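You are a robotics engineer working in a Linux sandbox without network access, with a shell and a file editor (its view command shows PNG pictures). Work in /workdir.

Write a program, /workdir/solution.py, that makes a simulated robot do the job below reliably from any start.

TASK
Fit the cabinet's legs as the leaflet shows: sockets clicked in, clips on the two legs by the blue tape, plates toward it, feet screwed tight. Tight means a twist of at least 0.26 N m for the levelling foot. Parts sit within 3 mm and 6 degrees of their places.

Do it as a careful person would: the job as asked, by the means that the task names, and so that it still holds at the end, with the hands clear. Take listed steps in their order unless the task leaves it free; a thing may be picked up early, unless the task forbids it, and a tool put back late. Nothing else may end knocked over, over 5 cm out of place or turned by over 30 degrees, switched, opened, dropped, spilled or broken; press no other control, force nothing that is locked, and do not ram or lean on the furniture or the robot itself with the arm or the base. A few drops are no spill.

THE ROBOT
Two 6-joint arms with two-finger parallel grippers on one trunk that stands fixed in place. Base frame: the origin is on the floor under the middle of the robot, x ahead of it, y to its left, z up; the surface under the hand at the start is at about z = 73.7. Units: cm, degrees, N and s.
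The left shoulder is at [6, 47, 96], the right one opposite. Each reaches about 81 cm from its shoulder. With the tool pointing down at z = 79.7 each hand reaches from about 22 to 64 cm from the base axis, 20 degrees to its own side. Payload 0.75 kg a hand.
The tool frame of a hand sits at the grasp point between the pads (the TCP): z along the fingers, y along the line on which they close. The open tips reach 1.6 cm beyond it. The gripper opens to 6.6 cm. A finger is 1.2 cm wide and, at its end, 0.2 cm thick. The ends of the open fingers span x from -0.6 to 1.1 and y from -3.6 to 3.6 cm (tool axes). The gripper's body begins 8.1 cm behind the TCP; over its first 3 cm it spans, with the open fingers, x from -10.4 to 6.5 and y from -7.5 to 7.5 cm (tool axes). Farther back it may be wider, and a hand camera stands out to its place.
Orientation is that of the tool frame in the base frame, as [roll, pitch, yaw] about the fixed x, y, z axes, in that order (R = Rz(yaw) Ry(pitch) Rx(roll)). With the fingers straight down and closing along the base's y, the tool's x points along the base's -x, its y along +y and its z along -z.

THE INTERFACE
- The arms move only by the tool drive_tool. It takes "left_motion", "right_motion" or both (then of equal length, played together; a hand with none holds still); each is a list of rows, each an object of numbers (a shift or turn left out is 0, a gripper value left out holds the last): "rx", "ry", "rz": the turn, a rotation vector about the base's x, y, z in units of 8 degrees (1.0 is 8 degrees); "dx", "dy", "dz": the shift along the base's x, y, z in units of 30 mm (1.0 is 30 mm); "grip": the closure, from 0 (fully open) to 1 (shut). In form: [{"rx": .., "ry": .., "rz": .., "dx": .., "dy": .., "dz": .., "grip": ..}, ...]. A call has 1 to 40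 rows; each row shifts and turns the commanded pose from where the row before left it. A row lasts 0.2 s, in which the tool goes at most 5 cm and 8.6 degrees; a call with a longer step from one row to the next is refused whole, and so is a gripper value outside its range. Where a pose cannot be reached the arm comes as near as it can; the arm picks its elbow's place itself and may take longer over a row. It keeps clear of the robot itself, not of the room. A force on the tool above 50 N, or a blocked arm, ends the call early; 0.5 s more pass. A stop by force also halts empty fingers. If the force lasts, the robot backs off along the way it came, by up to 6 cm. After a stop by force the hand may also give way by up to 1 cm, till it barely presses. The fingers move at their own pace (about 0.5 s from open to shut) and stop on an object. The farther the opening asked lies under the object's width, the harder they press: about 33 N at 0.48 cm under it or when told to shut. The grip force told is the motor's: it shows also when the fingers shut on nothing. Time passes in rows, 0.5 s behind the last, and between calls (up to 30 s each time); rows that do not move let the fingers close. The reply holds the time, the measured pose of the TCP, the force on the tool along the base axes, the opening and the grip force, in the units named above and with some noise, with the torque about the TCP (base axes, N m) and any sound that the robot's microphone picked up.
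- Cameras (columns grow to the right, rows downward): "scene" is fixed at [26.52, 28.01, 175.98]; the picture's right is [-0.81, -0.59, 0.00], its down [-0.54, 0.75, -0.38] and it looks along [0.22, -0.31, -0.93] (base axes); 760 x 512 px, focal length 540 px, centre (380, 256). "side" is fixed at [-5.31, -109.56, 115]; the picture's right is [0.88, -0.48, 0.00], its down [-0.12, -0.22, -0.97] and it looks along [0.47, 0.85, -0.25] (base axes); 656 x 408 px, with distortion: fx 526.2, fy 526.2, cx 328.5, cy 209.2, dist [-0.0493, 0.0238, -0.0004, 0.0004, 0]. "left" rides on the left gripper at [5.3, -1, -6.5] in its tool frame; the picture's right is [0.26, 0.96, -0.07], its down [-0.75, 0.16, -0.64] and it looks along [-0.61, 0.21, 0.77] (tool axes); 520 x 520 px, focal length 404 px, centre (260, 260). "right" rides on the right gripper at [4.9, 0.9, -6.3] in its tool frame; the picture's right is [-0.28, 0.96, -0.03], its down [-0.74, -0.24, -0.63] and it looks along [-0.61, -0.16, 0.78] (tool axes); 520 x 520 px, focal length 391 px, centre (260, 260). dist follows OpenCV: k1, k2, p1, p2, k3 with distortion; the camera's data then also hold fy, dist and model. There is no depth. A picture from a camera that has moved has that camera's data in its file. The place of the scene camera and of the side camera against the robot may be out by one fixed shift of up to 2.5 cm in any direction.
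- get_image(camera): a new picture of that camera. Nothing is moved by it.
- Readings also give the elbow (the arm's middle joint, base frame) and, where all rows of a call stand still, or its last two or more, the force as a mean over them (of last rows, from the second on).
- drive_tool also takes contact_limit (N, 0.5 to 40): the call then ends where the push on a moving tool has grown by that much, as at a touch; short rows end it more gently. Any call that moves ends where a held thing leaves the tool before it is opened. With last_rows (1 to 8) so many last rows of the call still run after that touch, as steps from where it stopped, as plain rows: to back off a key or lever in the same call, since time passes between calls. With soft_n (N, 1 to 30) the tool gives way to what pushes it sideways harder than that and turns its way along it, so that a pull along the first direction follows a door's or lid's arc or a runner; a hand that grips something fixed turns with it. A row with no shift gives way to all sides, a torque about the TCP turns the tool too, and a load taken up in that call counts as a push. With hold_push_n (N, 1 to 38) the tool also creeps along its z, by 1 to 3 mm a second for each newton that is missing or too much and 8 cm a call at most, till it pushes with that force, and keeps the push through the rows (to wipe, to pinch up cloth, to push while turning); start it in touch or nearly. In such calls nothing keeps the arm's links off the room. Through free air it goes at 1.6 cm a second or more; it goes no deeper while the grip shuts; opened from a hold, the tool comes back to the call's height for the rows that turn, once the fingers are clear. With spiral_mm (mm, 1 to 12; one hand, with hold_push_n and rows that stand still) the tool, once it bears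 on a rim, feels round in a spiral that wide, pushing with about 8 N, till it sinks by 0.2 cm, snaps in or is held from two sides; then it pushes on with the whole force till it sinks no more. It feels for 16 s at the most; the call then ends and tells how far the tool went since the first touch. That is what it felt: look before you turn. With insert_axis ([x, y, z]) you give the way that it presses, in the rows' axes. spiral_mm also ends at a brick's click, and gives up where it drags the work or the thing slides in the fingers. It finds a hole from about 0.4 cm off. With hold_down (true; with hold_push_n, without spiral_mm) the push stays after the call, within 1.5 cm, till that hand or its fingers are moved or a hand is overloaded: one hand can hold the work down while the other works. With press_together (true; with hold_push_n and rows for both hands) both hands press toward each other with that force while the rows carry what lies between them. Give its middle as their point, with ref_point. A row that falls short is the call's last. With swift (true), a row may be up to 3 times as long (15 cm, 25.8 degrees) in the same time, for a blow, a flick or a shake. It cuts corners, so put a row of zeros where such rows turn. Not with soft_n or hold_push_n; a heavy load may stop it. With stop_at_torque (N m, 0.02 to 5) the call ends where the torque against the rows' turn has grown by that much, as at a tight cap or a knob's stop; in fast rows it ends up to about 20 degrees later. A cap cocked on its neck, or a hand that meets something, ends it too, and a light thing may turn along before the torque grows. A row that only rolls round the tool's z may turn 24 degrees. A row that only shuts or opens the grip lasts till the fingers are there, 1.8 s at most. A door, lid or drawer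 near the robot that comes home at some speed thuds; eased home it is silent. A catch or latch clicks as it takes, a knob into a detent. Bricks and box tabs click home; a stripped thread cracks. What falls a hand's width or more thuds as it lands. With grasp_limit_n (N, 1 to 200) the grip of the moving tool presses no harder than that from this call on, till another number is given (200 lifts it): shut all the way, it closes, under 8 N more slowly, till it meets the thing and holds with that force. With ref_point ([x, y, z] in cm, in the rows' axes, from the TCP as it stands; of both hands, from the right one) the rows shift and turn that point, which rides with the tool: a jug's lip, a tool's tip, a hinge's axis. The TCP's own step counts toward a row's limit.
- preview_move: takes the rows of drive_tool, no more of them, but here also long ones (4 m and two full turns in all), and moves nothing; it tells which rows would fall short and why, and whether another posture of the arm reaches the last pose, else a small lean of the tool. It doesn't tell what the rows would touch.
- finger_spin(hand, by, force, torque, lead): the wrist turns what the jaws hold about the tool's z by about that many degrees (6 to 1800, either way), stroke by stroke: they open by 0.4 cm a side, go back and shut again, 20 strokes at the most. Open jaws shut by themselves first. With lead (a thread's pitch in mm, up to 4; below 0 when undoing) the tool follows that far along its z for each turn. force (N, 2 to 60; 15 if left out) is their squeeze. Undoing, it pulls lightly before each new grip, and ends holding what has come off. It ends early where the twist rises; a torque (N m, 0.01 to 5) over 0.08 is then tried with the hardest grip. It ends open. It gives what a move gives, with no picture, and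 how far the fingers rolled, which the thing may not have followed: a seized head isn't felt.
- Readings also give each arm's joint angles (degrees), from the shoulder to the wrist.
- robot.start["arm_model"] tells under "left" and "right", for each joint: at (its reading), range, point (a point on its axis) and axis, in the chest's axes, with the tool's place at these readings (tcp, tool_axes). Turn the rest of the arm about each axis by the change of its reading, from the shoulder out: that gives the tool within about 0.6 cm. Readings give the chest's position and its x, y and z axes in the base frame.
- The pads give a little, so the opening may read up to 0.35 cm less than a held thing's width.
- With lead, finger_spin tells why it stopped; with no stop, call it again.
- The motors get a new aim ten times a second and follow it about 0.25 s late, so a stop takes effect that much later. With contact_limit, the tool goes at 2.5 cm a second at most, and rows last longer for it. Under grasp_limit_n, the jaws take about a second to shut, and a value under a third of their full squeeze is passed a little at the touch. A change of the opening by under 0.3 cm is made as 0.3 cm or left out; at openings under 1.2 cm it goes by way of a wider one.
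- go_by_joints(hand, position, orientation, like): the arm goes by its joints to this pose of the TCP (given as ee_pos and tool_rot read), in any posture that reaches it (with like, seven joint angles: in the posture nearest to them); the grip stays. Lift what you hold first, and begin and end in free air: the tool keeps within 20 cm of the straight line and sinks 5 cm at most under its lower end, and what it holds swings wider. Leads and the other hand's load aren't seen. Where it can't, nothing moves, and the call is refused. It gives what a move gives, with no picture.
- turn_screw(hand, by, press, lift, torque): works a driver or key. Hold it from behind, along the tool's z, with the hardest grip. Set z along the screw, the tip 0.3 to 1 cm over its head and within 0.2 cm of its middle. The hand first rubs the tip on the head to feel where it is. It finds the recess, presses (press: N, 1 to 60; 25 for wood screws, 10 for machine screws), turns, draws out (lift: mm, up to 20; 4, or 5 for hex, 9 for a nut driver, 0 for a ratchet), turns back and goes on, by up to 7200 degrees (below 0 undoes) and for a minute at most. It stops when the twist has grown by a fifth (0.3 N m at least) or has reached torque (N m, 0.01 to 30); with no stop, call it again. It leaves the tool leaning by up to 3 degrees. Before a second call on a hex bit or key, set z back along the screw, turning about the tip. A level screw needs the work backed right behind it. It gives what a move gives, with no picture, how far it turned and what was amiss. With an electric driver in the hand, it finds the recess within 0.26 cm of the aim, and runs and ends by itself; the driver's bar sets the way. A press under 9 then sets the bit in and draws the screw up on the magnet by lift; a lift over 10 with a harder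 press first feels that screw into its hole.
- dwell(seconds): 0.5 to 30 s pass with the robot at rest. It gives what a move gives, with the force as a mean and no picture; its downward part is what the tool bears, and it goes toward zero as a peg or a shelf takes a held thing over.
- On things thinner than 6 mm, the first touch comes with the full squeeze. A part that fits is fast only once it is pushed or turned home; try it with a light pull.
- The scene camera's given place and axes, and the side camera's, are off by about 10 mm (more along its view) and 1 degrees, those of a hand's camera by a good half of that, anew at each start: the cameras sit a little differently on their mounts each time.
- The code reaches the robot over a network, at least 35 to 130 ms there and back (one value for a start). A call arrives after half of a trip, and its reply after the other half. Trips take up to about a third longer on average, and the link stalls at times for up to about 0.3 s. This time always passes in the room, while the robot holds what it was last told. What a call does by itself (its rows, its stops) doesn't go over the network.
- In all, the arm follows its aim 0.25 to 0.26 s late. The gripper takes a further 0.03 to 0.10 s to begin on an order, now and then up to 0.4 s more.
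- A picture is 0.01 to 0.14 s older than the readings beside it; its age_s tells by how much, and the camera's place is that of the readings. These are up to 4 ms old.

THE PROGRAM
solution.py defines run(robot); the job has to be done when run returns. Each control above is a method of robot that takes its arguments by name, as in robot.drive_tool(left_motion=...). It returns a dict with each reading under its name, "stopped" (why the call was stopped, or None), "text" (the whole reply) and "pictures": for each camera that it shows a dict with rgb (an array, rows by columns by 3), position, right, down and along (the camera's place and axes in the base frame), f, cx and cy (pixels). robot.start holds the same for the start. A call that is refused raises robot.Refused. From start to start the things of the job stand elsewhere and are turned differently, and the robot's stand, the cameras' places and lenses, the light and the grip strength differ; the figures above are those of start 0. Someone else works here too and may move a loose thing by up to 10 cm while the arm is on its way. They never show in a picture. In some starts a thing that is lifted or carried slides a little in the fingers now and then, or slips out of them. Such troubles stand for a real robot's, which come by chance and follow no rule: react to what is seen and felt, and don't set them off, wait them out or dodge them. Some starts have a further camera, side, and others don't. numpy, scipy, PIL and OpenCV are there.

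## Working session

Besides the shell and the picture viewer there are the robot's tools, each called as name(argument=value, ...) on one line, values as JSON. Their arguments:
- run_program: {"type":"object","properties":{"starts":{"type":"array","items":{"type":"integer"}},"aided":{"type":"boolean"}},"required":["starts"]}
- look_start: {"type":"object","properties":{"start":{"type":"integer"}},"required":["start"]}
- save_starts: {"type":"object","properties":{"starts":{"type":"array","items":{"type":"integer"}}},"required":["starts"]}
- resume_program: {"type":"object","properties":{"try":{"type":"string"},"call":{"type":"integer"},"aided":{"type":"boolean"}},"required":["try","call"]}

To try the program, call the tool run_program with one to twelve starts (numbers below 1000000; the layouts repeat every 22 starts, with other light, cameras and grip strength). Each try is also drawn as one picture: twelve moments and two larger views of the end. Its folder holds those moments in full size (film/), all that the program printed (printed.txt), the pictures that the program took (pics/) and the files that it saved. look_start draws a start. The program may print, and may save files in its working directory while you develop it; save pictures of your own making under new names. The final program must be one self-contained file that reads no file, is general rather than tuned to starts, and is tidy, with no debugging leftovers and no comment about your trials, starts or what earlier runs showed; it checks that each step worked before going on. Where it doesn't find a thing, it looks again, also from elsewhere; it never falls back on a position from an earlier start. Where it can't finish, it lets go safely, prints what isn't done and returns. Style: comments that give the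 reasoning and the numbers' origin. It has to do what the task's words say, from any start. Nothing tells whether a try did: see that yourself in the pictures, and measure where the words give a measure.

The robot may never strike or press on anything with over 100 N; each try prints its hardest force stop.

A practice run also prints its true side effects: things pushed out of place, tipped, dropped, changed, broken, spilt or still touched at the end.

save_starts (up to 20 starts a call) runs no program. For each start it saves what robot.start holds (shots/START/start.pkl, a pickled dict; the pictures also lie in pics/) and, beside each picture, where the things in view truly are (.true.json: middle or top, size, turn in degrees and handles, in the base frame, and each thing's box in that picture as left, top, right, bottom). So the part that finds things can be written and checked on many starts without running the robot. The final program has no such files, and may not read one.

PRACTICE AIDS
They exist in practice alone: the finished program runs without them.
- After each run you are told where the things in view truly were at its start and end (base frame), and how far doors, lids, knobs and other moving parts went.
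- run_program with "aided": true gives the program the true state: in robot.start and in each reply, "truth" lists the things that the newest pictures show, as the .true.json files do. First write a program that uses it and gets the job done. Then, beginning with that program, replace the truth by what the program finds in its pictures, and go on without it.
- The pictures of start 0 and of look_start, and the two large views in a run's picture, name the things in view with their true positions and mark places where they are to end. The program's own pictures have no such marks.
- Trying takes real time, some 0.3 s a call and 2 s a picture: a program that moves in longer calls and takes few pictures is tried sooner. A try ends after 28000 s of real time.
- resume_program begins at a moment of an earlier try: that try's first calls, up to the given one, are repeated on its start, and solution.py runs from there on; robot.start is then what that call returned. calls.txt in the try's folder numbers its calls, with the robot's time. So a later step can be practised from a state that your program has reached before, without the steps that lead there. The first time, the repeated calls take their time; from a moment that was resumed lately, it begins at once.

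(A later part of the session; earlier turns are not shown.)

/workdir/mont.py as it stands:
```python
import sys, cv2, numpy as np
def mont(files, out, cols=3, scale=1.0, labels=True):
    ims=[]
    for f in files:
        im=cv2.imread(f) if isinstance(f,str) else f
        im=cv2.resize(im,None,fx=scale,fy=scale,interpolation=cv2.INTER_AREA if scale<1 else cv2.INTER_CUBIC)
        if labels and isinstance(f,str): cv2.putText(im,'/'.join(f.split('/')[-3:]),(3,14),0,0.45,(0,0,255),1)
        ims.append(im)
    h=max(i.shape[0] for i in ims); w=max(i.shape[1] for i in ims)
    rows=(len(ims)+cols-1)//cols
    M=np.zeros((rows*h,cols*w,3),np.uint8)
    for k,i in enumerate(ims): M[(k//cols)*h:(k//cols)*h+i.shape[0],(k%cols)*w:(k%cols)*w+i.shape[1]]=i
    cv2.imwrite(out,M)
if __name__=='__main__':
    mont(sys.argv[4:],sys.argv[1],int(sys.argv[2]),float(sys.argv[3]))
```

View /workdir/v/a.png

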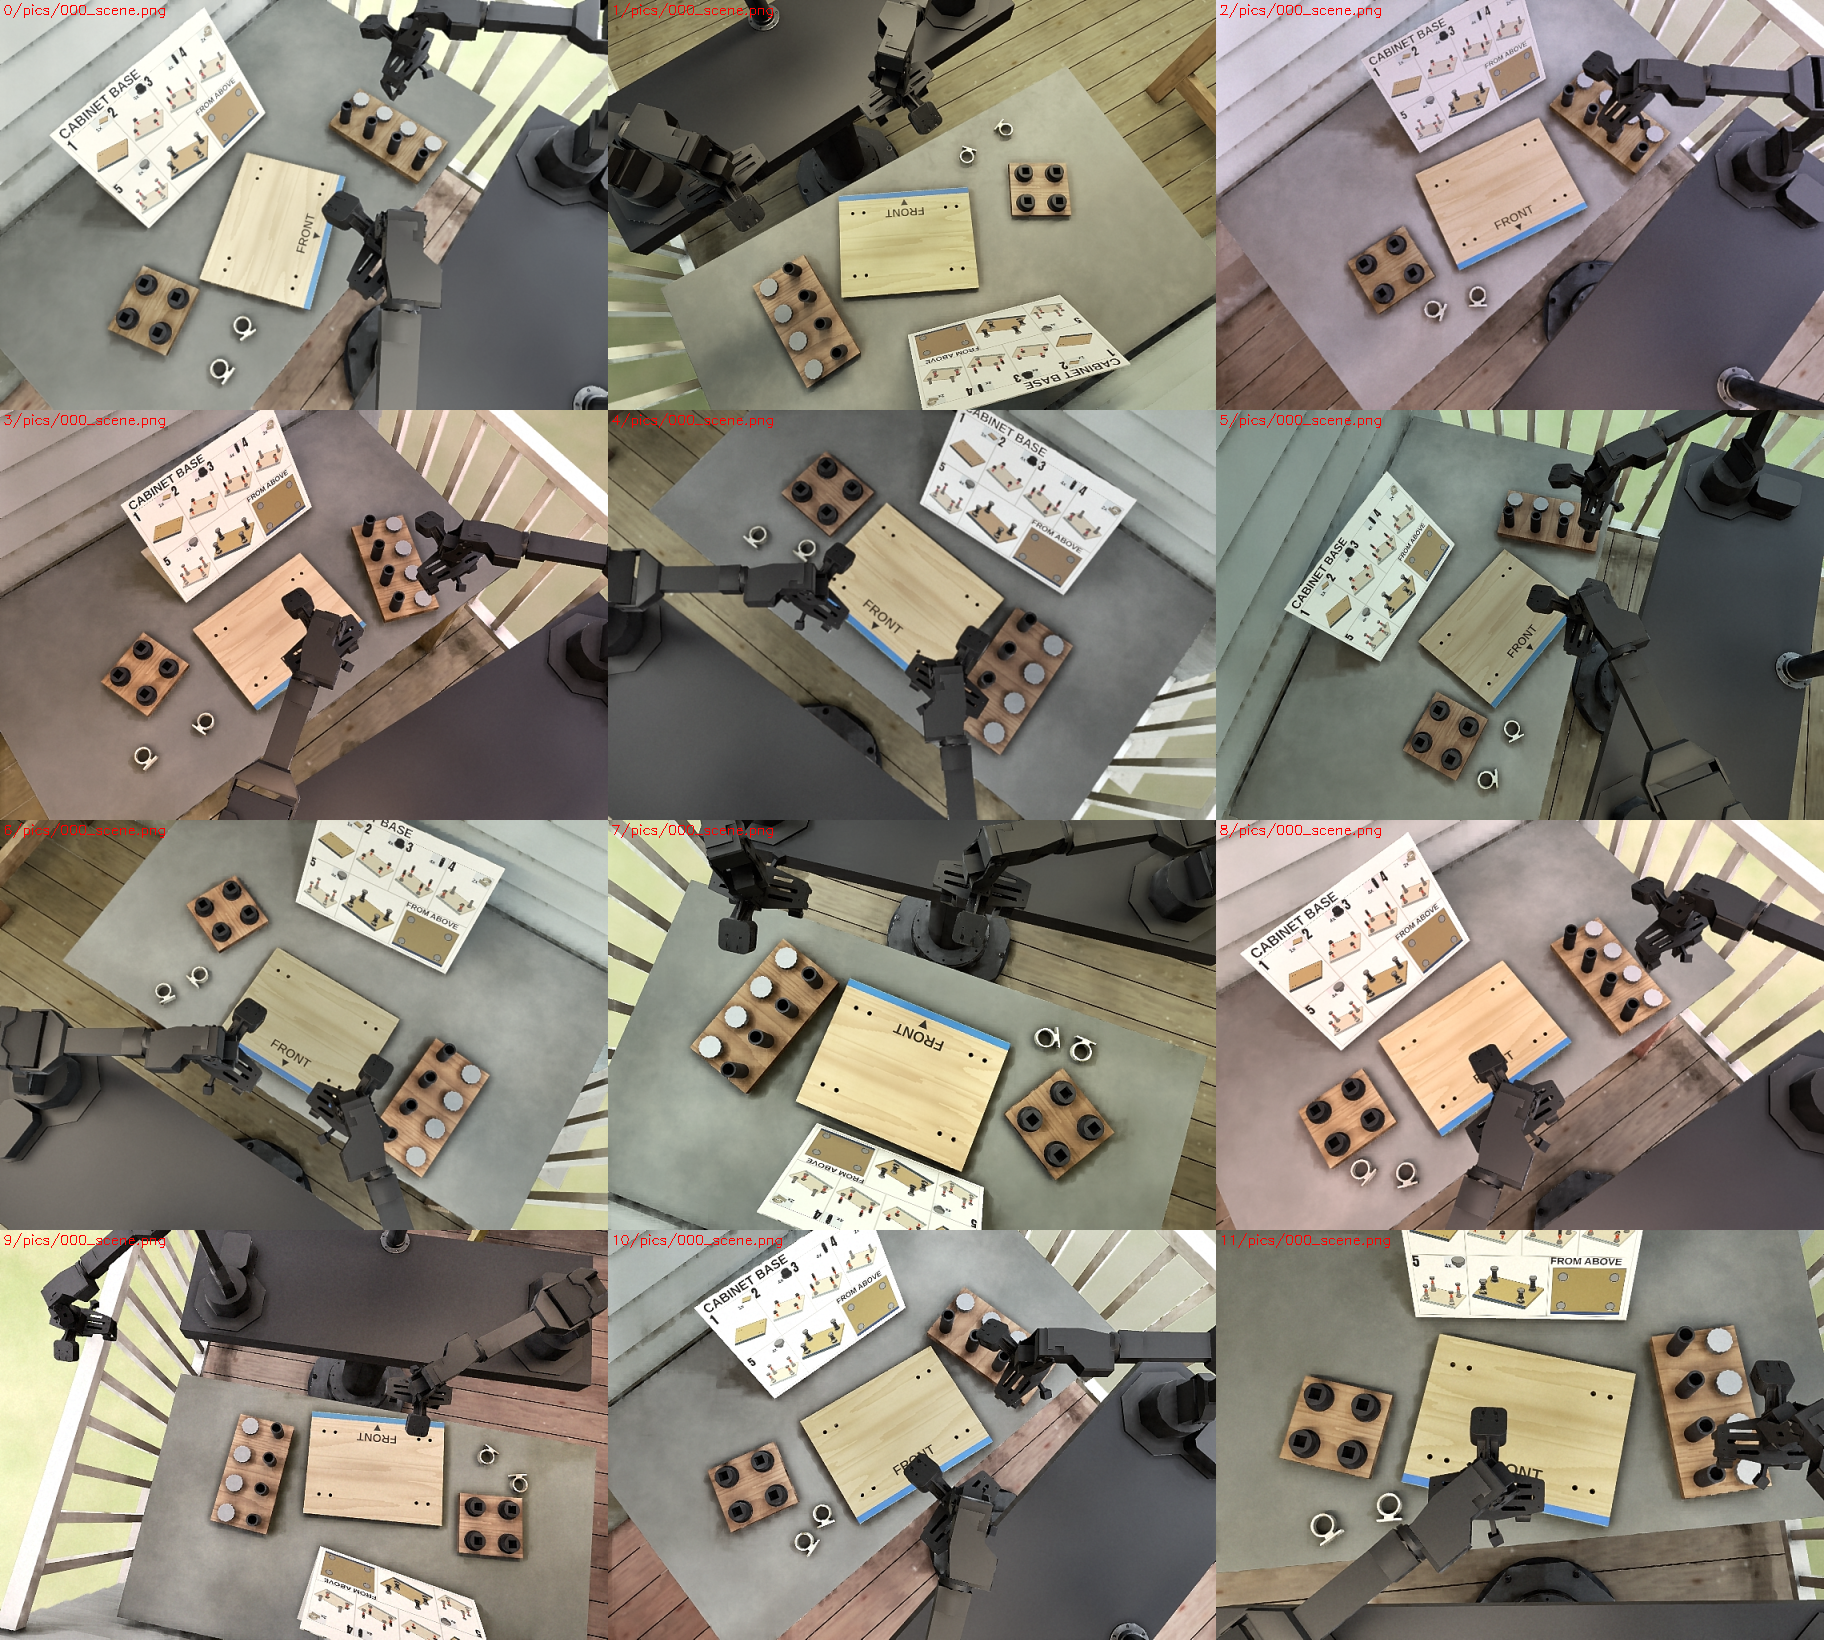

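```bash
cd /workdir; python3 mont.py v/a.png 3 0.7 $(for i in 12 13 14 15 16 17 18 19 20 21 22 23; do echo shots/$i/pics/000_scene.png; done)
python3 - <<'E'
import json,glob,pickle
for s in range(26):
    T={}
    for f in glob.glob(f'shots/{s}/pics/*.true.json'):
        for t in json.load(open(f))['things']:
            T[(t['name'],tuple(t.get('centre',t.get('top'))))]=t
    d=pickle.load(open(f'shots/{s}/start.pkl','rb'))
    print('==',s, list(d['pictures'].keys()), d['left_ee_pos'], d['right_ee_pos'], d['chest position'], d['arm_model']['left']['point'][1], d['pictures']['left']['rgb'].shape, d['pictures']['left']['f'], d['pictures']['right']['f'],d['pictures']['scene']['position'],d['pictures']['scene']['f'])
    by={}
    for (n,c),t in T.items(): by.setdefault(n,[]).append(t)
    if s<8 or s==22:
      for n,l in sorted(by.items()):
        print('  ',n,l[0]['size'],l[0]['foot_top_z'],[(t['centre'][0],t['centre'][1],t['yaw']) for t in l])
    else:
      t=by['cabinet floor panel'][0]; print('   ',t['centre'],t['size'],t['yaw'],[by[n][0]['size'] for n in ['cabinet leg','leg socket','levelling foot','kick board clip']])
E
```

```text
== 0 ['scene', 'right', 'left', 'side'] [28.05, 7.15, 105.88] [46.68, -33.41, 97.84] [0.01, 0.0, 96.01] [6.0, 47.0, 0.0] (520, 520, 3) 404.3 390.8 [ 26.52  28.01 175.98] 540.1
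   cabinet floor panel [35.3, 26.9, 1.7] [73.7, 75.4] [(55.0, 3.6, -70.0)]
   cabinet leg [3.0, 3.0, 8.6] [74.1, 82.7] [(34.9, -31.0, 90.0), (42.6, -31.3, 88.0), (50.3, -31.5, 88.0), (58.0, -31.8, 88.0)]
   kick board clip [4.1, 4.6, 1.7] [73.7, 75.4] [(44.6, 37.3, -89.0), (46.3, 27.2, -111.0)]
   leg block [14.8, 28.8, 2.0] [73.7, 75.7] [(46.3, -35.3, -92.0)]
   leg socket [5.0, 5.0, 3.6] [74.2, 77.9] [(60.4, 39.2, -77.0), (62.3, 31.1, -77.0), (68.5, 41.1, -77.0), (70.4, 33.0, -77.0)]
   levelling foot [4.5, 4.5, 3.2] [74.1, 77.2] [(34.6, -38.6, -67.0), (42.3, -38.9, -47.0), (50.0, -39.1, -81.0), (57.7, -39.4, 53.0)]
== 1 ['scene', 'right', 'left', 'side'] [34.5, 7.63, 103.69] [32.32, -26.55, 107.37] [-0.01, 0.01, 95.99] [6.0, 47.0, 0.0] (520, 520, 3) 366.3 438.9 [ 70.55 -13.96 178.62] 512.8
   cabinet floor panel [35.2, 26.8, 1.7] [73.2, 74.9] [(53.5, -4.0, -122.0)]
   cabinet leg [3.0, 3.0, 8.6] [73.6, 82.2] [(43.3, -31.7, 87.0), (50.9, -32.1, 1.0), (58.6, -32.5, 87.0), (66.3, -32.9, 87.0)]
   kick board clip [4.1, 4.6, 1.7] [73.2, 74.9] [(43.9, 37.4, -76.0), (43.9, 23.7, -144.0)]
   leg block [14.8, 28.7, 2.0] [73.2, 75.2] [(54.5, -36.2, -93.0)]
   leg socket [5.0, 5.0, 3.6] [73.8, 77.4] [(62.3, 39.4, -126.0), (57.4, 32.7, -126.0), (69.0, 34.5, -126.0), (64.1, 27.8, -126.0)]
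   levelling foot [4.4, 4.4, 3.1] [73.6, 76.7] [(42.8, -39.3, -41.0), (50.5, -39.7, -113.0), (58.2, -40.1, -56.0), (65.8, -40.5, 76.0)]
== 2 ['scene', 'right', 'left', 'side'] [37.66, 64.81, 104.47] [38.32, -24.47, 104.4] [0.01, 0.01, 95.99] [6.0, 47.0, 0.0] (520, 520, 3) 381.2 396.9 [ 27.87  19.05 189.01] 540.6
   cabinet floor panel [38.3, 29.3, 1.8] [73.9, 75.7] [(53.3, -0.2, -112.0)]
   cabinet leg [3.2, 3.2, 9.4] [74.3, 83.6] [(31.6, -32.4, -2.0), (40.0, -32.3, 91.0), (48.4, -32.3, -87.0), (56.7, -32.2, 5.0)]
   kick board clip [4.4, 5.0, 1.8] [73.9, 75.7] [(44.7, 34.8, -66.0), (38.6, 24.9, -137.0)]
   leg block [16.1, 31.3, 2.2] [73.9, 76.1] [(44.2, -36.5, -89.0)]
   leg socket [5.4, 5.4, 3.9] [74.5, 78.4] [(57.2, 40.4, -101.0), (55.0, 31.6, 76.0), (66.0, 38.2, 76.0), (63.8, 29.4, 76.0)]
   levelling foot [4.8, 4.8, 3.4] [74.3, 77.7] [(31.7, -40.7, -37.0), (40.1, -40.6, 43.0), (48.4, -40.5, -151.0), (56.8, -40.5, -168.0)]
== 3 ['scene', 'right', 'left', 'side'] [32.99, 12.88, 105.35] [36.29, -20.58, 99.63] [-0.01, 0.0, 95.99] [6.0, 47.0, 0.0] (520, 520, 3) 435.7 424.8 [  8.24  34.2  208.86] 703.4
   cabinet floor panel [35.1, 26.8, 1.7] [74.9, 76.5] [(53.7, 11.2, -83.0)]
   cabinet leg [3.0, 3.0, 8.6] [75.2, 83.8] [(42.7, -16.8, 74.0), (50.0, -19.0, -18.0), (57.4, -21.1, -111.0), (64.8, -23.2, -110.0)]
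   kick board clip [4.1, 4.6, 1.7] [74.9, 76.5] [(42.5, 54.6, -74.0), (42.2, 38.9, -156.0)]
   leg block [14.8, 28.6, 2.0] [74.9, 76.9] [(52.6, -23.8, -106.0)]
   leg socket [5.0, 5.0, 3.6] [75.4, 79.0] [(55.1, 47.7, -66.0), (58.4, 40.1, -66.0), (62.7, 51.0, -66.0), (66.0, 43.4, -66.0)]
   levelling foot [4.4, 4.4, 3.1] [75.2, 78.4] [(40.6, -24.1, -145.0), (47.9, -26.2, -30.0), (55.3, -28.4, -93.0), (62.6, -30.5, -152.0)]
== 4 ['scene', 'right', 'left', 'side'] [34.29, 8.28, 99.64] [35.77, -21.55, 103.26] [0.01, -0.01, 96.0] [6.0, 47.0, 0.0] (520, 520, 3) 447.9 433.7 [ 21.62 -22.71 208.41] 703.4
   cabinet floor panel [39.2, 29.9, 1.9] [73.6, 75.4] [(55.0, 1.0, -94.0)]
   cabinet leg [3.3, 3.3, 9.6] [74.0, 83.6] [(39.4, -27.6, 177.0), (48.0, -27.5, -88.0), (56.6, -27.5, 90.0), (65.2, -27.4, 178.0)]
   kick board clip [4.5, 5.1, 1.9] [73.6, 75.4] [(44.2, 40.4, -95.0), (49.0, 28.1, -91.0)]
   leg block [16.5, 32.0, 2.3] [73.6, 75.8] [(52.3, -31.8, -90.0)]
   leg socket [5.6, 5.6, 4.0] [74.2, 78.2] [(60.3, 38.6, 84.0), (59.4, 29.3, 84.0), (69.5, 37.6, 84.0), (68.6, 28.4, 84.0)]
   levelling foot [5.0, 5.0, 3.5] [74.0, 77.5] [(39.5, -36.1, 54.0), (48.1, -36.0, 160.0), (56.6, -35.9, -134.0), (65.2, -35.9, 154.0)]
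== 5 ['scene', 'right', 'left', 'side'] [32.6, 13.6, 100.36] [38.27, -16.4, 96.63] [0.01, 0.01, 95.99] [6.0, 47.0, 0.0] (520, 520, 3) 391.2 376.6 [ 36.38  39.01 175.66] 475.0
   cabinet floor panel [37.0, 28.3, 1.8] [73.2, 74.9] [(53.0, 11.2, -110.0)]
   cabinet leg [3.1, 3.1, 9.1] [73.5, 82.6] [(37.6, -22.7, -81.0), (45.6, -21.6, 98.0), (53.6, -20.5, -169.0), (61.7, -19.4, 4.0)]
   kick board clip [4.3, 4.9, 1.8] [73.2, 74.9] [(41.3, 50.2, -63.0), (39.6, 36.9, -133.0)]
   leg block [15.6, 30.2, 2.1] [73.2, 75.3] [(50.2, -25.1, -82.0)]
   leg socket [5.3, 5.3, 3.8] [73.7, 77.5] [(51.5, 48.8, -97.0), (50.4, 40.1, -97.0), (60.2, 47.7, -97.0), (59.1, 39.0, -97.0)]
   levelling foot [4.7, 4.7, 3.3] [73.5, 76.9] [(38.7, -30.6, 55.0), (46.7, -29.5, 7.0), (54.7, -28.4, -145.0), (62.8, -27.3, 95.0)]
== 6 ['scene', 'right', 'left', 'side'] [27.31, 9.71, 107.2] [32.41, -13.92, 104.75] [0.0, -0.0, 95.99] [6.0, 47.0, 0.0] (520, 520, 3) 422.7 371.4 [ 17.97 -15.45 210.37] 691.2
   cabinet floor panel [36.9, 28.1, 1.7] [73.9, 75.6] [(50.7, 6.6, -89.0)]
   cabinet leg [3.1, 3.1, 9.0] [74.3, 83.3] [(38.3, -23.8, 87.0), (46.3, -24.3, 1.0), (54.3, -24.8, -98.0), (62.4, -25.3, 172.0)]
   kick board clip [4.3, 4.8, 1.7] [73.9, 75.6] [(38.3, 42.6, -29.0), (46.9, 37.9, -101.0)]
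   leg block [15.5, 30.1, 2.1] [73.9, 76.0] [(50.1, -28.6, -93.0)]
   leg socket [5.2, 5.2, 3.8] [74.5, 78.3] [(63.1, 47.8, -112.0), (59.8, 39.7, -112.0), (71.2, 44.4, -112.0), (67.8, 36.4, -112.0)]
   levelling foot [4.7, 4.7, 3.3] [74.3, 77.6] [(37.8, -31.7, 57.0), (45.8, -32.2, 96.0), (53.9, -32.7, 51.0), (61.9, -33.2, -23.0)]
== 7 ['scene', 'right', 'left', 'side'] [28.62, 4.16, 103.97] [37.27, -29.07, 106.29] [-0.0, -0.01, 96.0] [6.0, 47.0, 0.0] (520, 520, 3) 447.1 396.8 [ 61.02  -0.22 183.1 ] 600.6
   cabinet floor panel [40.1, 30.6, 1.9] [73.6, 75.5] [(58.1, -2.4, -99.0)]
   cabinet leg [3.4, 3.4, 9.8] [74.0, 83.8] [(42.8, -27.2, 65.0), (50.8, -30.8, 154.0), (58.7, -34.4, 65.0), (66.7, -38.1, -29.0)]
   kick board clip [4.6, 5.3, 1.9] [73.6, 75.5] [(43.4, 36.0, -99.0), (42.6, 27.7, -164.0)]
   leg block [16.9, 32.7, 2.3] [73.6, 75.9] [(52.9, -36.7, -115.0)]
   leg socket [5.7, 5.7, 4.1] [74.3, 78.4] [(60.1, 40.7, 51.0), (54.1, 33.3, 51.0), (67.5, 34.7, 51.0), (61.5, 27.3, 54.0)]
   levelling foot [5.1, 5.1, 3.6] [74.0, 77.6] [(39.2, -35.0, 89.0), (47.2, -38.7, -3.0), (55.1, -42.3, 53.0), (63.1, -45.9, -43.0)]
== 8 ['scene', 'right', 'left', 'side'] [33.87, 10.17, 100.51] [46.56, -32.72, 98.68] [-0.03, 0.01, 95.99] [6.0, 47.0, 0.0] (520, 520, 3) 415.1 419.5 [ 23.52  16.69 174.1 ] 548.9
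    [60.3, 5.5, 75.3] [37.1, 28.3, 1.8] -86.0 [[3.1, 3.1, 9.1], [5.3, 5.3, 3.8], [4.7, 4.7, 3.3], [4.3, 4.9, 1.8]]
== 9 ['scene', 'right', 'left', 'side'] [34.44, 7.38, 96.17] [28.22, -75.43, 95.88] [0.01, 0.0, 96.0] [6.0, 47.0, 0.0] (520, 520, 3) 371.6 365.2 [ 67.89 -14.65 197.02] 519.0
    [48.9, 3.3, 74.0] [40.1, 30.6, 1.9] -87.0 [[3.4, 3.4, 9.8], [5.7, 5.7, 4.1], [5.1, 5.1, 3.6], [4.6, 5.2, 1.9]]
== 10 ['scene', 'right', 'left', 'side'] [28.12, 6.85, 105.21] [36.22, -20.66, 100.42] [0.01, -0.0, 95.98] [6.0, 47.0, 0.0] (520, 520, 3) 429.9 391.0 [ 36.08  12.57 181.68] 532.9
    [51.0, 0.2, 74.4] [39.8, 30.4, 1.9] -105.0 [[3.4, 3.4, 9.7], [5.7, 5.7, 4.1], [5.0, 5.0, 3.6], [4.6, 5.2, 1.9]]
== 11 ['scene', 'right', 'left', 'side'] [33.27, 11.92, 100.97] [40.77, -26.51, 97.23] [0.01, -0.0, 95.98] [6.0, 47.0, 0.0] (520, 520, 3) 442.1 424.9 [ 27.93   6.81 181.09] 695.1
    [50.8, 7.5, 74.8] [40.5, 30.9, 1.9] -103.0 [[3.4, 3.4, 9.9], [5.7, 5.7, 4.2], [5.1, 5.1, 3.6], [4.7, 5.3, 1.9]]
== 12 ['scene', 'right', 'left', 'side'] [27.35, 9.46, 106.55] [40.61, -27.0, 96.56] [-0.01, 0.01, 95.99] [6.0, 47.0, 0.0] (520, 520, 3) 363.1 398.8 [ 23.03  27.4  174.17] 496.6
    [51.4, 6.5, 74.0] [36.3, 27.7, 1.7] -91.0 [[3.1, 3.1, 8.9], [5.2, 5.2, 3.7], [4.6, 4.6, 3.2], [4.2, 4.8, 1.7]]
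== 13 ['scene', 'right', 'left', 'side'] [27.45, 9.23, 106.66] [41.62, -23.59, 98.86] [-0.01, -0.0, 96.0] [6.0, 47.0, 0.0] (520, 520, 3) 376.6 387.8 [ 28.76  10.1  177.61] 699.6
    [47.9, 7.0, 74.4] [40.7, 31.0, 1.9] -93.0 [[3.4, 3.4, 9.9], [5.8, 5.8, 4.2], [5.1, 5.1, 3.6], [4.7, 5.3, 1.9]]
== 14 ['scene', 'right', 'left', 'side'] [32.0, 15.06, 103.71] [31.76, -72.61, 104.1] [-0.0, 0.02, 95.99] [6.0, 47.0, 0.0] (520, 520, 3) 396.9 406.1 [ 19.77  -8.08 197.24] 703.4
    [49.5, 10.9, 74.7] [36.8, 28.1, 1.7] -96.0 [[3.1, 3.1, 9.0], [5.2, 5.2, 3.8], [4.6, 4.6, 3.3], [4.3, 4.8, 1.7]]
== 15 ['scene', 'right', 'left', 'side'] [27.27, 9.66, 106.34] [38.17, -22.27, 98.91] [0.01, -0.0, 95.98] [6.0, 47.0, 0.0] (520, 520, 3) 378.0 422.4 [ 27.66  12.4  175.29] 619.8
    [51.3, 7.5, 74.5] [36.0, 27.5, 1.7] -108.0 [[3.0, 3.0, 8.8], [5.1, 5.1, 3.7], [4.5, 4.5, 3.2], [4.2, 4.7, 1.7]]
== 16 ['scene', 'right', 'left', 'side'] [34.49, 7.43, 99.27] [36.18, -20.71, 101.5] [0.0, 0.02, 95.99] [6.0, 47.0, 0.0] (520, 520, 3) 402.0 435.9 [ 35.78  38.93 174.94] 473.5
    [53.2, 5.4, 74.0] [40.2, 30.7, 1.9] -69.0 [[3.4, 3.4, 9.8], [5.7, 5.7, 4.1], [5.1, 5.1, 3.6], [4.7, 5.3, 1.9]]
== 17 ['scene', 'right', 'left', 'side'] [34.26, 8.43, 99.39] [36.53, -29.84, 97.27] [-0.01, 0.01, 95.98] [6.0, 47.0, 0.0] (520, 520, 3) 367.0 433.2 [ 27.39  10.67 179.09] 567.5
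    [50.7, -1.7, 74.8] [36.3, 27.7, 1.7] -85.0 [[3.1, 3.1, 8.9], [5.2, 5.2, 3.7], [4.6, 4.6, 3.3], [4.2, 4.8, 1.7]]
== 18 ['scene', 'right', 'left', 'side'] [39.23, 14.07, 97.31] [43.66, -30.18, 103.11] [0.0, -0.01, 96.02] [6.0, 47.0, 0.0] (520, 520, 3) 454.7 381.8 [ 33.57  20.93 177.25] 487.4
    [55.5, 1.9, 74.4] [38.8, 29.6, 1.8] -96.0 [[3.3, 3.3, 9.5], [5.5, 5.5, 4.0], [4.9, 4.9, 3.5], [4.5, 5.1, 1.8]]
== 19 ['scene', 'right', 'left', 'side'] [27.61, 8.72, 107.78] [32.3, -71.77, 97.08] [-0.01, -0.01, 96.0] [6.0, 47.0, 0.0] (520, 520, 3) 376.4 422.3 [ 41.2    6.05 200.35] 544.1
    [53.3, 12.2, 74.9] [38.2, 29.1, 1.8] -97.0 [[3.2, 3.2, 9.3], [5.4, 5.4, 3.9], [4.8, 4.8, 3.4], [4.4, 5.0, 1.8]]
== 20 ['scene', 'right', 'left', 'side'] [28.34, 5.99, 107.21] [36.05, -21.03, 103.47] [-0.0, 0.0, 96.01] [6.0, 47.0, 0.0] (520, 520, 3) 424.0 433.2 [ 35.32 -10.36 180.42] 633.2
    [55.8, 5.8, 74.5] [36.2, 27.6, 1.7] -126.0 [[3.0, 3.0, 8.9], [5.1, 5.1, 3.7], [4.6, 4.6, 3.2], [4.2, 4.7, 1.7]]
== 21 ['scene', 'right', 'left', 'side'] [38.28, 63.15, 96.42] [32.25, -26.64, 105.21] [0.0, -0.01, 96.01] [6.0, 47.0, 0.0] (520, 520, 3) 375.8 448.0 [  9.55  36.57 214.58] 703.4
    [48.4, -5.0, 74.3] [36.7, 28.0, 1.7] -89.0 [[3.1, 3.1, 9.0], [5.2, 5.2, 3.8], [4.6, 4.6, 3.3], [4.3, 4.8, 1.7]]
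== 22 ['scene', 'right', 'left', 'side'] [34.72, 6.48, 100.04] [30.6, -17.81, 107.24] [-0.02, -0.0, 96.01] [6.0, 47.0, 0.0] (520, 520, 3) 432.9 413.0 [ 28.43 -23.53 176.93] 491.8
   cabinet floor panel [35.3, 26.9, 1.7] [73.7, 75.4] [(55.0, 3.6, -70.0)]
   cabinet leg [3.0, 3.0, 8.6] [74.1, 82.7] [(34.9, -31.0, 88.0), (42.6, -31.3, 88.0), (50.3, -31.5, 88.0), (58.0, -31.8, 88.0)]
   kick board clip [4.1, 4.6, 1.7] [73.7, 75.4] [(44.6, 37.3, -89.0), (46.3, 27.2, -111.0)]
   leg block [14.8, 28.8, 2.0] [73.7, 75.7] [(46.3, -35.3, -92.0)]
   leg socket [5.0, 5.0, 3.6] [74.2, 77.9] [(60.4, 39.2, -77.0), (62.3, 31.1, -77.0), (68.5, 41.1, -77.0), (70.4, 33.0, -77.0)]
   levelling foot [4.5, 4.5, 3.2] [74.1, 77.2] [(34.6, -38.6, -67.0), (42.3, -38.9, -47.0), (50.0, -39.1, -81.0), (57.7, -39.4, 53.0)]
== 23 ['scene', 'right', 'left', 'side'] [28.66, 3.74, 105.04] [41.56, -31.88, 106.93] [0.0, 0.01, 95.99] [6.0, 47.0, 0.0] (520, 520, 3) 443.3 393.0 [ 68.08  13.07 178.83] 510.1
    [53.5, -4.0, 74.0] [35.2, 26.8, 1.7] -122.0 [[3.0, 3.0, 8.6], [5.0, 5.0, 3.6], [4.4, 4.4, 3.1], [4.1, 4.6, 1.7]]
== 24 ['scene', 'right', 'left', 'side'] [37.52, 64.73, 98.72] [36.22, -30.0, 106.24] [-0.01, -0.0, 96.0] [6.0, 47.0, 0.0] (520, 520, 3) 366.8 361.0 [ 26.89  31.89 186.33] 529.3
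    [53.3, -0.2, 74.8] [38.3, 29.3, 1.8] -112.0 [[3.2, 3.2, 9.4], [5.4, 5.4, 3.9], [4.8, 4.8, 3.4], [4.4, 5.0, 1.8]]
== 25 ['scene', 'right', 'left', 'side'] [27.8, 8.18, 106.55] [36.98, -19.32, 99.71] [0.02, -0.01, 96.0] [6.0, 47.0, 0.0] (520, 520, 3) 446.0 430.5 [ 21.85  27.18 177.28] 538.6
    [53.7, 11.2, 75.7] [35.1, 26.8, 1.7] -83.0 [[3.0, 3.0, 8.6], [5.0, 5.0, 3.6], [4.4, 4.4, 3.1], [4.1, 4.6, 1.7]]
```

View /workdir/v/a.png

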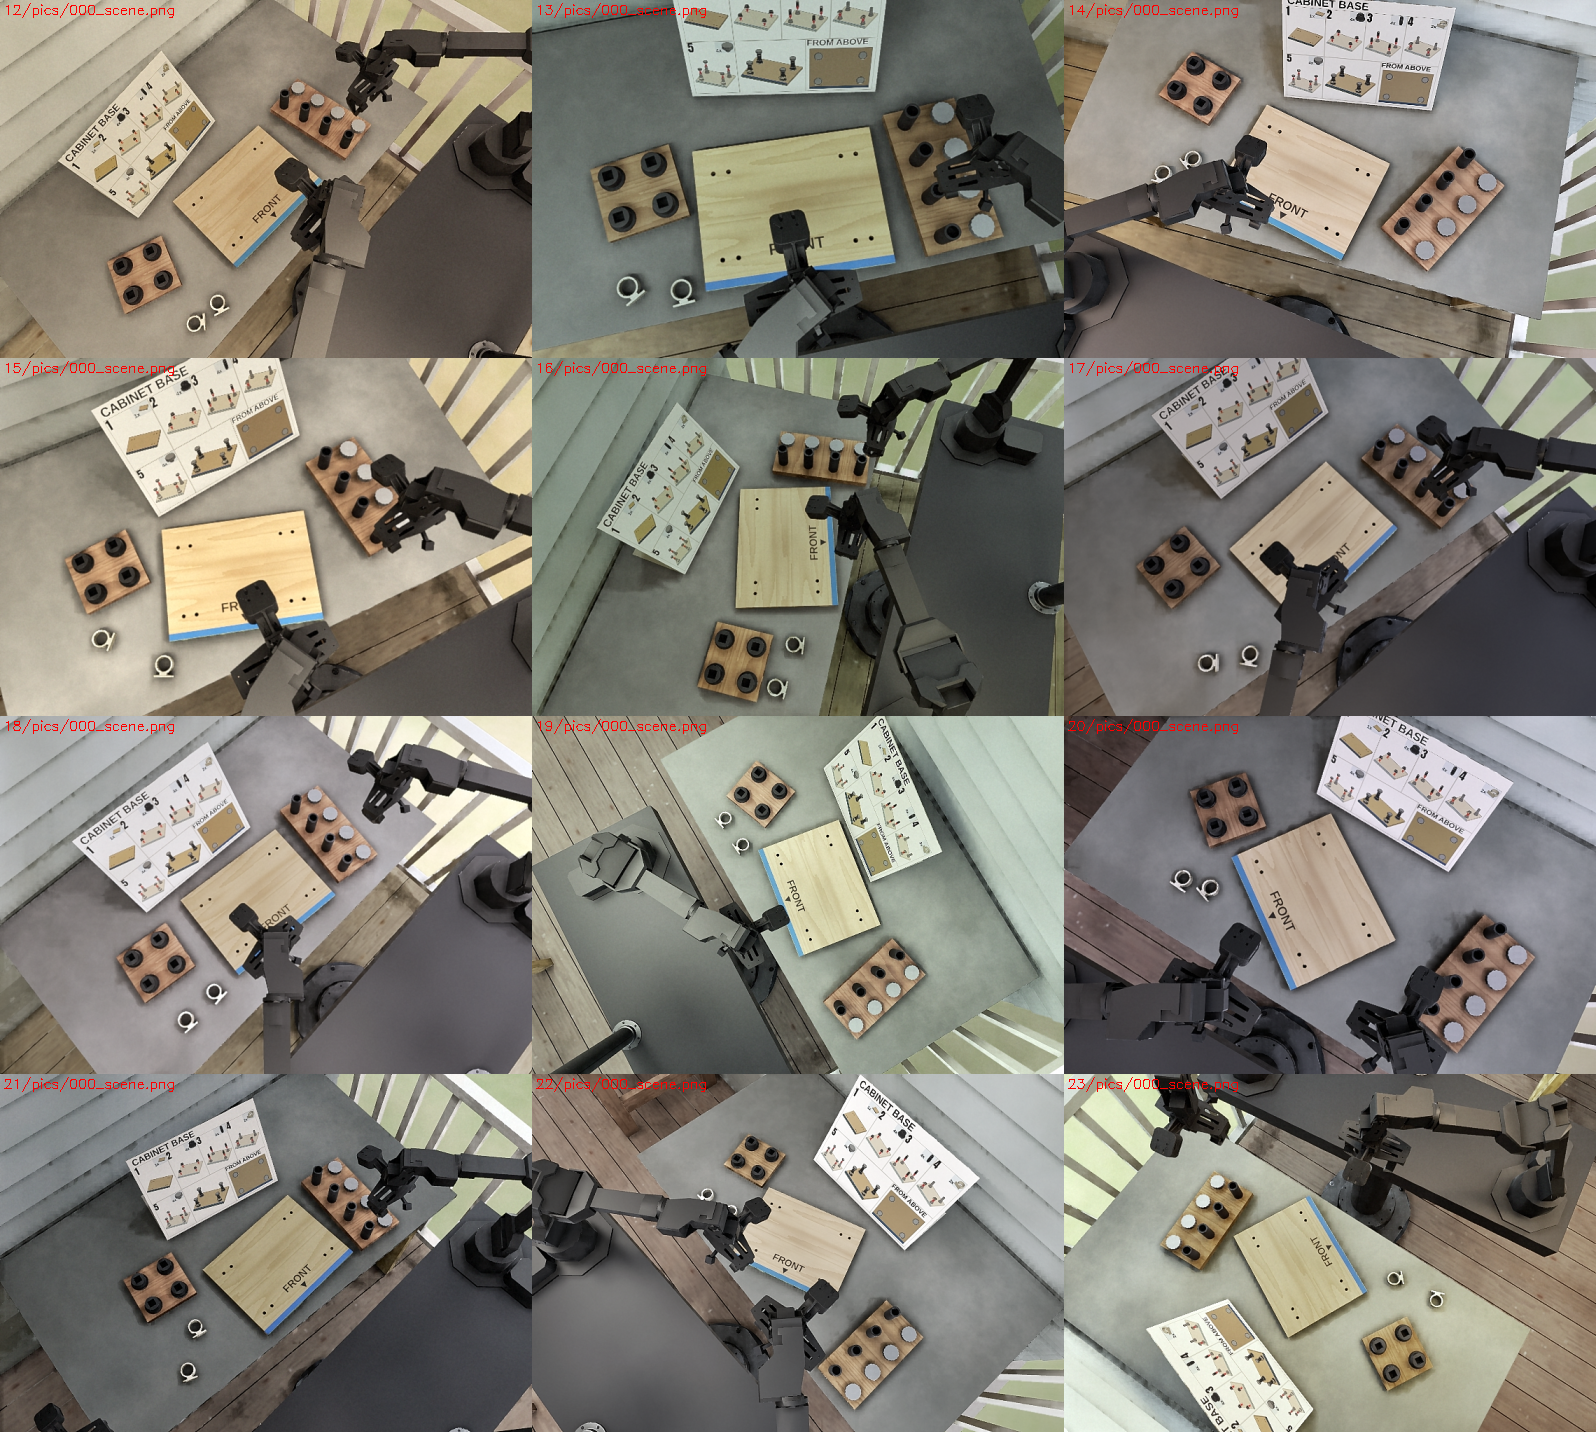

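```bash
cd /workdir; cat > base0.py <<'E'
import time, pickle
import numpy as np, cv2
from scipy.spatial.transform import Rotation as Rot
np.set_printoptions(precision=2, suppress=True, linewidth=160)
DOWN = np.diag([-1., 1., -1.])
def Rz(a): return Rot.from_euler('z', a, degrees=True).as_matrix()
def Ry(a): return Rot.from_euler('y', a, degrees=True).as_matrix()
def Rx(a): return Rot.from_euler('x', a, degrees=True).as_matrix()
class B:
    def __init__(s, robot):
        s.r = robot; s.last = robot.start; s.n = 0
    def pose(s, h):
        return np.array(s.last[h+'_ee_pos'], float), Rot.from_euler('xyz', s.last[h+'_tool_rot'], degrees=True).as_matrix()
    def show(s, h, tag=''):
        l = s.last
        print(tag, 't', l['t'], h, l[h+'_ee_pos'], l[h+'_tool_rot'], 'F', l[h+'_force'], 'T', l[h+'_torque'], 'gap', l[h+'_finger_gap'], l[h+'_grasp_force'], l[h+'_joint angles'], l['stopped'], list(l.get('pictures', {}).keys()))
    def step(s, h, d=(0,0,0), rv=(0,0,0), grip=None, n=None, tail=0, **kw):
        d = np.array(d, float); rv = np.array(rv, float)
        if n is None: n = int(max(1, np.ceil(np.linalg.norm(d)/3.), np.ceil(np.linalg.norm(rv)/7.)))
        row = dict(dx=d[0]/3/n, dy=d[1]/3/n, dz=d[2]/3/n, rx=rv[0]/8/n, ry=rv[1]/8/n, rz=rv[2]/8/n)
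        row = {k: float(v) for k, v in row.items()}
        if grip is not None: row['grip'] = grip
        s.last = s.r.drive_tool(**{h+'_motion': [dict(row) for _ in range(n)] + [dict(dx=0.) for _ in range(tail)]}, **kw)
        return s.last
    def go(s, h, p, R=None, **kw):
        p0, R0 = s.pose(h)
        rv = np.zeros(3) if R is None else Rot.from_matrix(R @ R0.T).as_rotvec(degrees=True)
        s.step(h, np.array(p, float)-p0, rv, **kw)
        s.show(h, 'go %s' % np.array(p))
    def pic(s, c, name=None):
        r = s.r.get_image(camera=c)
        s.n += 1
        pickle.dump({k: (v if k != 'pictures' else {a: dict(b) for a, b in v.items()}) for k, v in r.items()}, open('p_%03d_%s_%s.pkl' % (s.n, c, name or ''), 'wb'))
        return r
E
cat base0.py > solution.py; cat >> solution.py <<'E'
def run(robot):
    b = B(robot)
    print([a for a in dir(robot) if not a.startswith('_')])
    for t in robot.start['truth']: print(t)
    t0=time.time()
    b.go('left', [45, 20, 100], DOWN)
    print(b.last['text']); print(time.time()-t0)
    b.step('left', n=2); b.show('left')
    b.step('left', n=2); b.show('left')
    b.step('left', n=2); b.show('left')
    b.go('left', [62, 3, 98], Ry(-25) @ DOWN)
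    t0=time.time()
    r=b.pic('left'); print(r['text'], r.keys()); print(time.time()-t0)
    b.go('left', [62, -10, 98], Ry(-25) @ DOWN)
    b.pic('left')
    b.go('left', [60.4, 39.2, 90], Rz(13) @ DOWN)
    b.pic('left')
    b.go('left', [60.4, 39.2, 82], Rz(13) @ DOWN)
    b.pic('left')
    b.go('left', [44.6, 37.3, 82], Rz(0) @ DOWN)
    b.go('left', [44.6, 37.3, 79], Rz(0) @ DOWN)
    b.pic('left')
    b.step('left', grip=0.5, n=1); b.show('left'); b.pic('left')
    b.step('left', grip=1, n=1); b.show('left'); b.pic('left')
    b.step('left', grip=0, n=1); b.show('left')
    for i in range(8):
        b.step('left', (0.1,0,0)); b.show('left','+x')
    for i in range(8):
        b.step('left', (-0.1,0,0)); b.show('left','-x')
    for i in range(8):
        b.step('left', (0,0.1,0)); b.show('left','+y')
    for i in range(8):
        b.step('left', (0,-0.1,0)); b.show('left','-y')
    for i in range(8):
        b.step('left', (0,0,0.1)); b.show('left','+z')
    for i in range(8):
        b.step('left', (0,0,-0.1)); b.show('left','-z')
    b.go('right', [34.9, -31, 87], DOWN)
    b.pic('right')
    b.pic('scene')
E
```

```text
(no output)
```

run_program(starts=[0], aided=true)

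```text
start 0: the program ran to its end; ended at 57 s after 71 calls; force stops 0; side effects: none; picture: runs/003_start0/film.png
truly, at the start (base frame, cm): cabinet floor panel middle [55.0, 3.6, 74.5], turned -70.0 degrees; cabinet leg middle [34.9, -31.0, 78.4], turned 90.0 degrees; kick board clip middle [44.6, 37.3, 74.5], turned -89.0 degrees; cabinet leg middle [42.6, -31.3, 78.4], turned 88.0 degrees; kick board clip middle [46.3, 27.2, 74.5], turned -111.0 degrees; cabinet leg middle [50.3, -31.5, 78.4], turned 88.0 degrees; cabinet leg middle [58.0, -31.8, 78.4], turned 88.0 degrees; leg socket middle [60.4, 39.2, 76.1], turned -77.0 degrees; levelling foot middle [34.6, -38.6, 75.6], turned -67.0 degrees; leg socket middle [62.3, 31.1, 76.1], turned -77.0 degrees; levelling foot middle [42.3, -38.9, 75.6], turned -47.0 degrees; leg socket middle [68.5, 41.1, 76.1], turned -77.0 degrees; levelling foot middle [50.0, -39.1, 75.6], turned -81.0 degrees; leg socket middle [70.4, 33.0, 76.1], turned -77.0 degrees; levelling foot middle [57.7, -39.4, 75.6], turned 53.0 degrees; leg block middle [46.3, -35.3, 74.7], turned -92.0 degrees
truly, at the end (base frame, cm): cabinet floor panel middle [55.0, 3.6, 74.5], turned -70.0 degrees; cabinet leg middle [34.9, -31.0, 78.4], turned 90.0 degrees; kick board clip middle [44.6, 37.3, 74.5], turned -89.0 degrees; cabinet leg middle [42.6, -31.3, 78.4], turned 88.0 degrees; kick board clip middle [46.3, 27.2, 74.5], turned -111.0 degrees; cabinet leg middle [50.3, -31.5, 78.4], turned 88.0 degrees; cabinet leg middle [58.0, -31.8, 78.4], turned 88.0 degrees; leg socket middle [60.4, 39.2, 76.1], turned -77.0 degrees; levelling foot middle [34.6, -38.6, 75.6], turned -67.0 degrees; leg socket middle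 [62.3, 31.1, 76.1], turned -77.0 degrees; levelling foot middle [42.3, -38.9, 75.6], turned -47.0 degrees; leg socket middle [68.5, 41.1, 76.1], turned -77.0 degrees; levelling foot middle [50.0, -39.1, 75.6], turned -81.0 degrees; leg socket middle [70.4, 33.0, 76.1], turned -77.0 degrees; levelling foot middle [57.7, -39.4, 75.6], turned 53.0 degrees; leg block middle [46.3, -35.3, 74.7], turned -92.0 degrees
 0.0, 109.6, 0.0, 45.1, 14.2] None []
+z t 45.2 left [44.05, 37.15, 79.13] [179.9, -0.5, 179.7] F [-0.9, 1.6, -4.7] T [-0.12, -0.08, -0.02] gap 6.57 0.1 [14.5, 25.7, 0.0, 109.6, 0.0, 45.2, 14.2] None []
+z t 46.0 left [44.04, 37.15, 79.2] [179.9, -0.5, 179.7] F [1.4, 0.1, -5.3] T [-0.05, -0.12, -0.04] gap 6.57 0.0 [14.5, 25.6, 0.0, 109.6, 0.0, 45.3, 14.2] None []
+z t 46.8 left [44.03, 37.14, 79.29] [179.9, -0.5, 179.7] F [0.6, 0.9, -5.5] T [-0.08, -0.1, -0.07] gap 6.57 0.0 [14.5, 25.5, 0.0, 109.6, 0.0, 45.4, 14.2] None []
+z t 47.6 left [44.06, 37.11, 79.34] [179.9, -0.5, 179.7] F [0.6, 1.4, -4.6] T [-0.05, -0.06, -0.04] gap 6.57 0.1 [14.6, 25.5, 0.0, 109.5, 0.0, 45.6, 14.2] None []
+z t 48.4 left [44.13, 37.09, 79.49] [179.9, -0.5, 179.7] F [-0.8, 0.8, -5.0] T [-0.02, -0.09, -0.04] gap 6.57 0.0 [14.6, 25.4, 0.0, 109.3, 0.0, 45.9, 14.2] None []
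+z t 49.1 left [44.17, 37.05, 79.64] [179.9, -0.4, 179.7] F [2.8, -0.1, -6.1] T [-0.04, -0.08, -0.02] gap 6.57 0.1 [14.6, 25.2, 0.0, 109.3, 0.0, 46.0, 14.2] None []
-z t 49.9 left [44.16, 37.06, 79.66] [179.9, -0.4, 179.7] F [0.6, -0.4, -3.4] T [-0.04, 0.03, 0.02] gap 6.57 0.0 [14.6, 25.1, 0.0, 109.3, 0.0, 46.0, 14.2] None []
-z t 50.7 left [44.21, 37.04, 79.66] [180.0, -0.2, 179.7] F [3.9, -0.3, -4.0] T [-0.02, 0.15, 0.05] gap 6.57 0.0 [14.6, 25.1, 0.0, 109.3, 0.0, 45.8, 14.2] None []
-z t 51.5 left [44.25, 37.04, 79.66] [180.0, 0.0, 179.7] F [3.2, -0.8, -3.3] T [-0.06, 0.11, 0.07] gap 6.57 0.0 [14.6, 25.1, 0.0, 109.3, 0.0, 45.7, 14.2] None []
-z t 52.3 left [44.3, 37.03, 79.66] [180.0, 0.1, 179.7] F [0.7, 0.2, -2.4] T [-0.06, 0.05, 0.0] gap 6.57 0.1 [14.6, 25.1, 0.0, 109.3, 0.0, 45.5, 14.2] None []
-z t 53.1 left [44.33, 37.02, 79.68] [-179.9, 0.2, 179.7] F [1.3, 0.7, -1.5] T [0.0, 0.14, 0.04] gap 6.57 0.0 [14.6, 25.1, 0.0, 109.3, 0.0, 45.4, 14.2] None []
-z t 53.9 left [44.39, 37.0, 79.66] [-179.9, 0.4, 179.7] F [1.2, 0.0, -0.2] T [-0.02, 0.11, -0.03] gap 6.57 0.1 [14.6, 25.1, 0.0, 109.3, 0.0, 45.2, 14.2] None []
-z t 54.6 left [44.46, 36.98, 79.66] [-179.9, 0.5, 179.7] F [3.6, -1.2, -0.3] T [0.01, 0.14, 0.02] gap 6.57 0.1 [14.6, 25.1, 0.0, 109.3, 0.0, 45.1, 14.2] None []
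-z t 55.4 left [44.49, 36.97, 79.66] [-179.8, 0.6, 179.7] F [-1.0, 1.0, 1.7] T [-0.01, 0.14, -0.01] gap 6.57 0.0 [14.6, 25.1, 0.0, 109.3, 0.0, 45.0, 14.2] None []
go [ 34.9 -31.   87. ] t 57.2 right [35.19, -31.03, 87.09] [-179.7, -0.2, -179.8] F [7.5, 3.6, -1.4] T [0.0, 0.08, 0.06] gap 6.6 0.1 [28.8, 6.7, 0.0, 120.2, -0.2, 53.4, 28.7] None []
```

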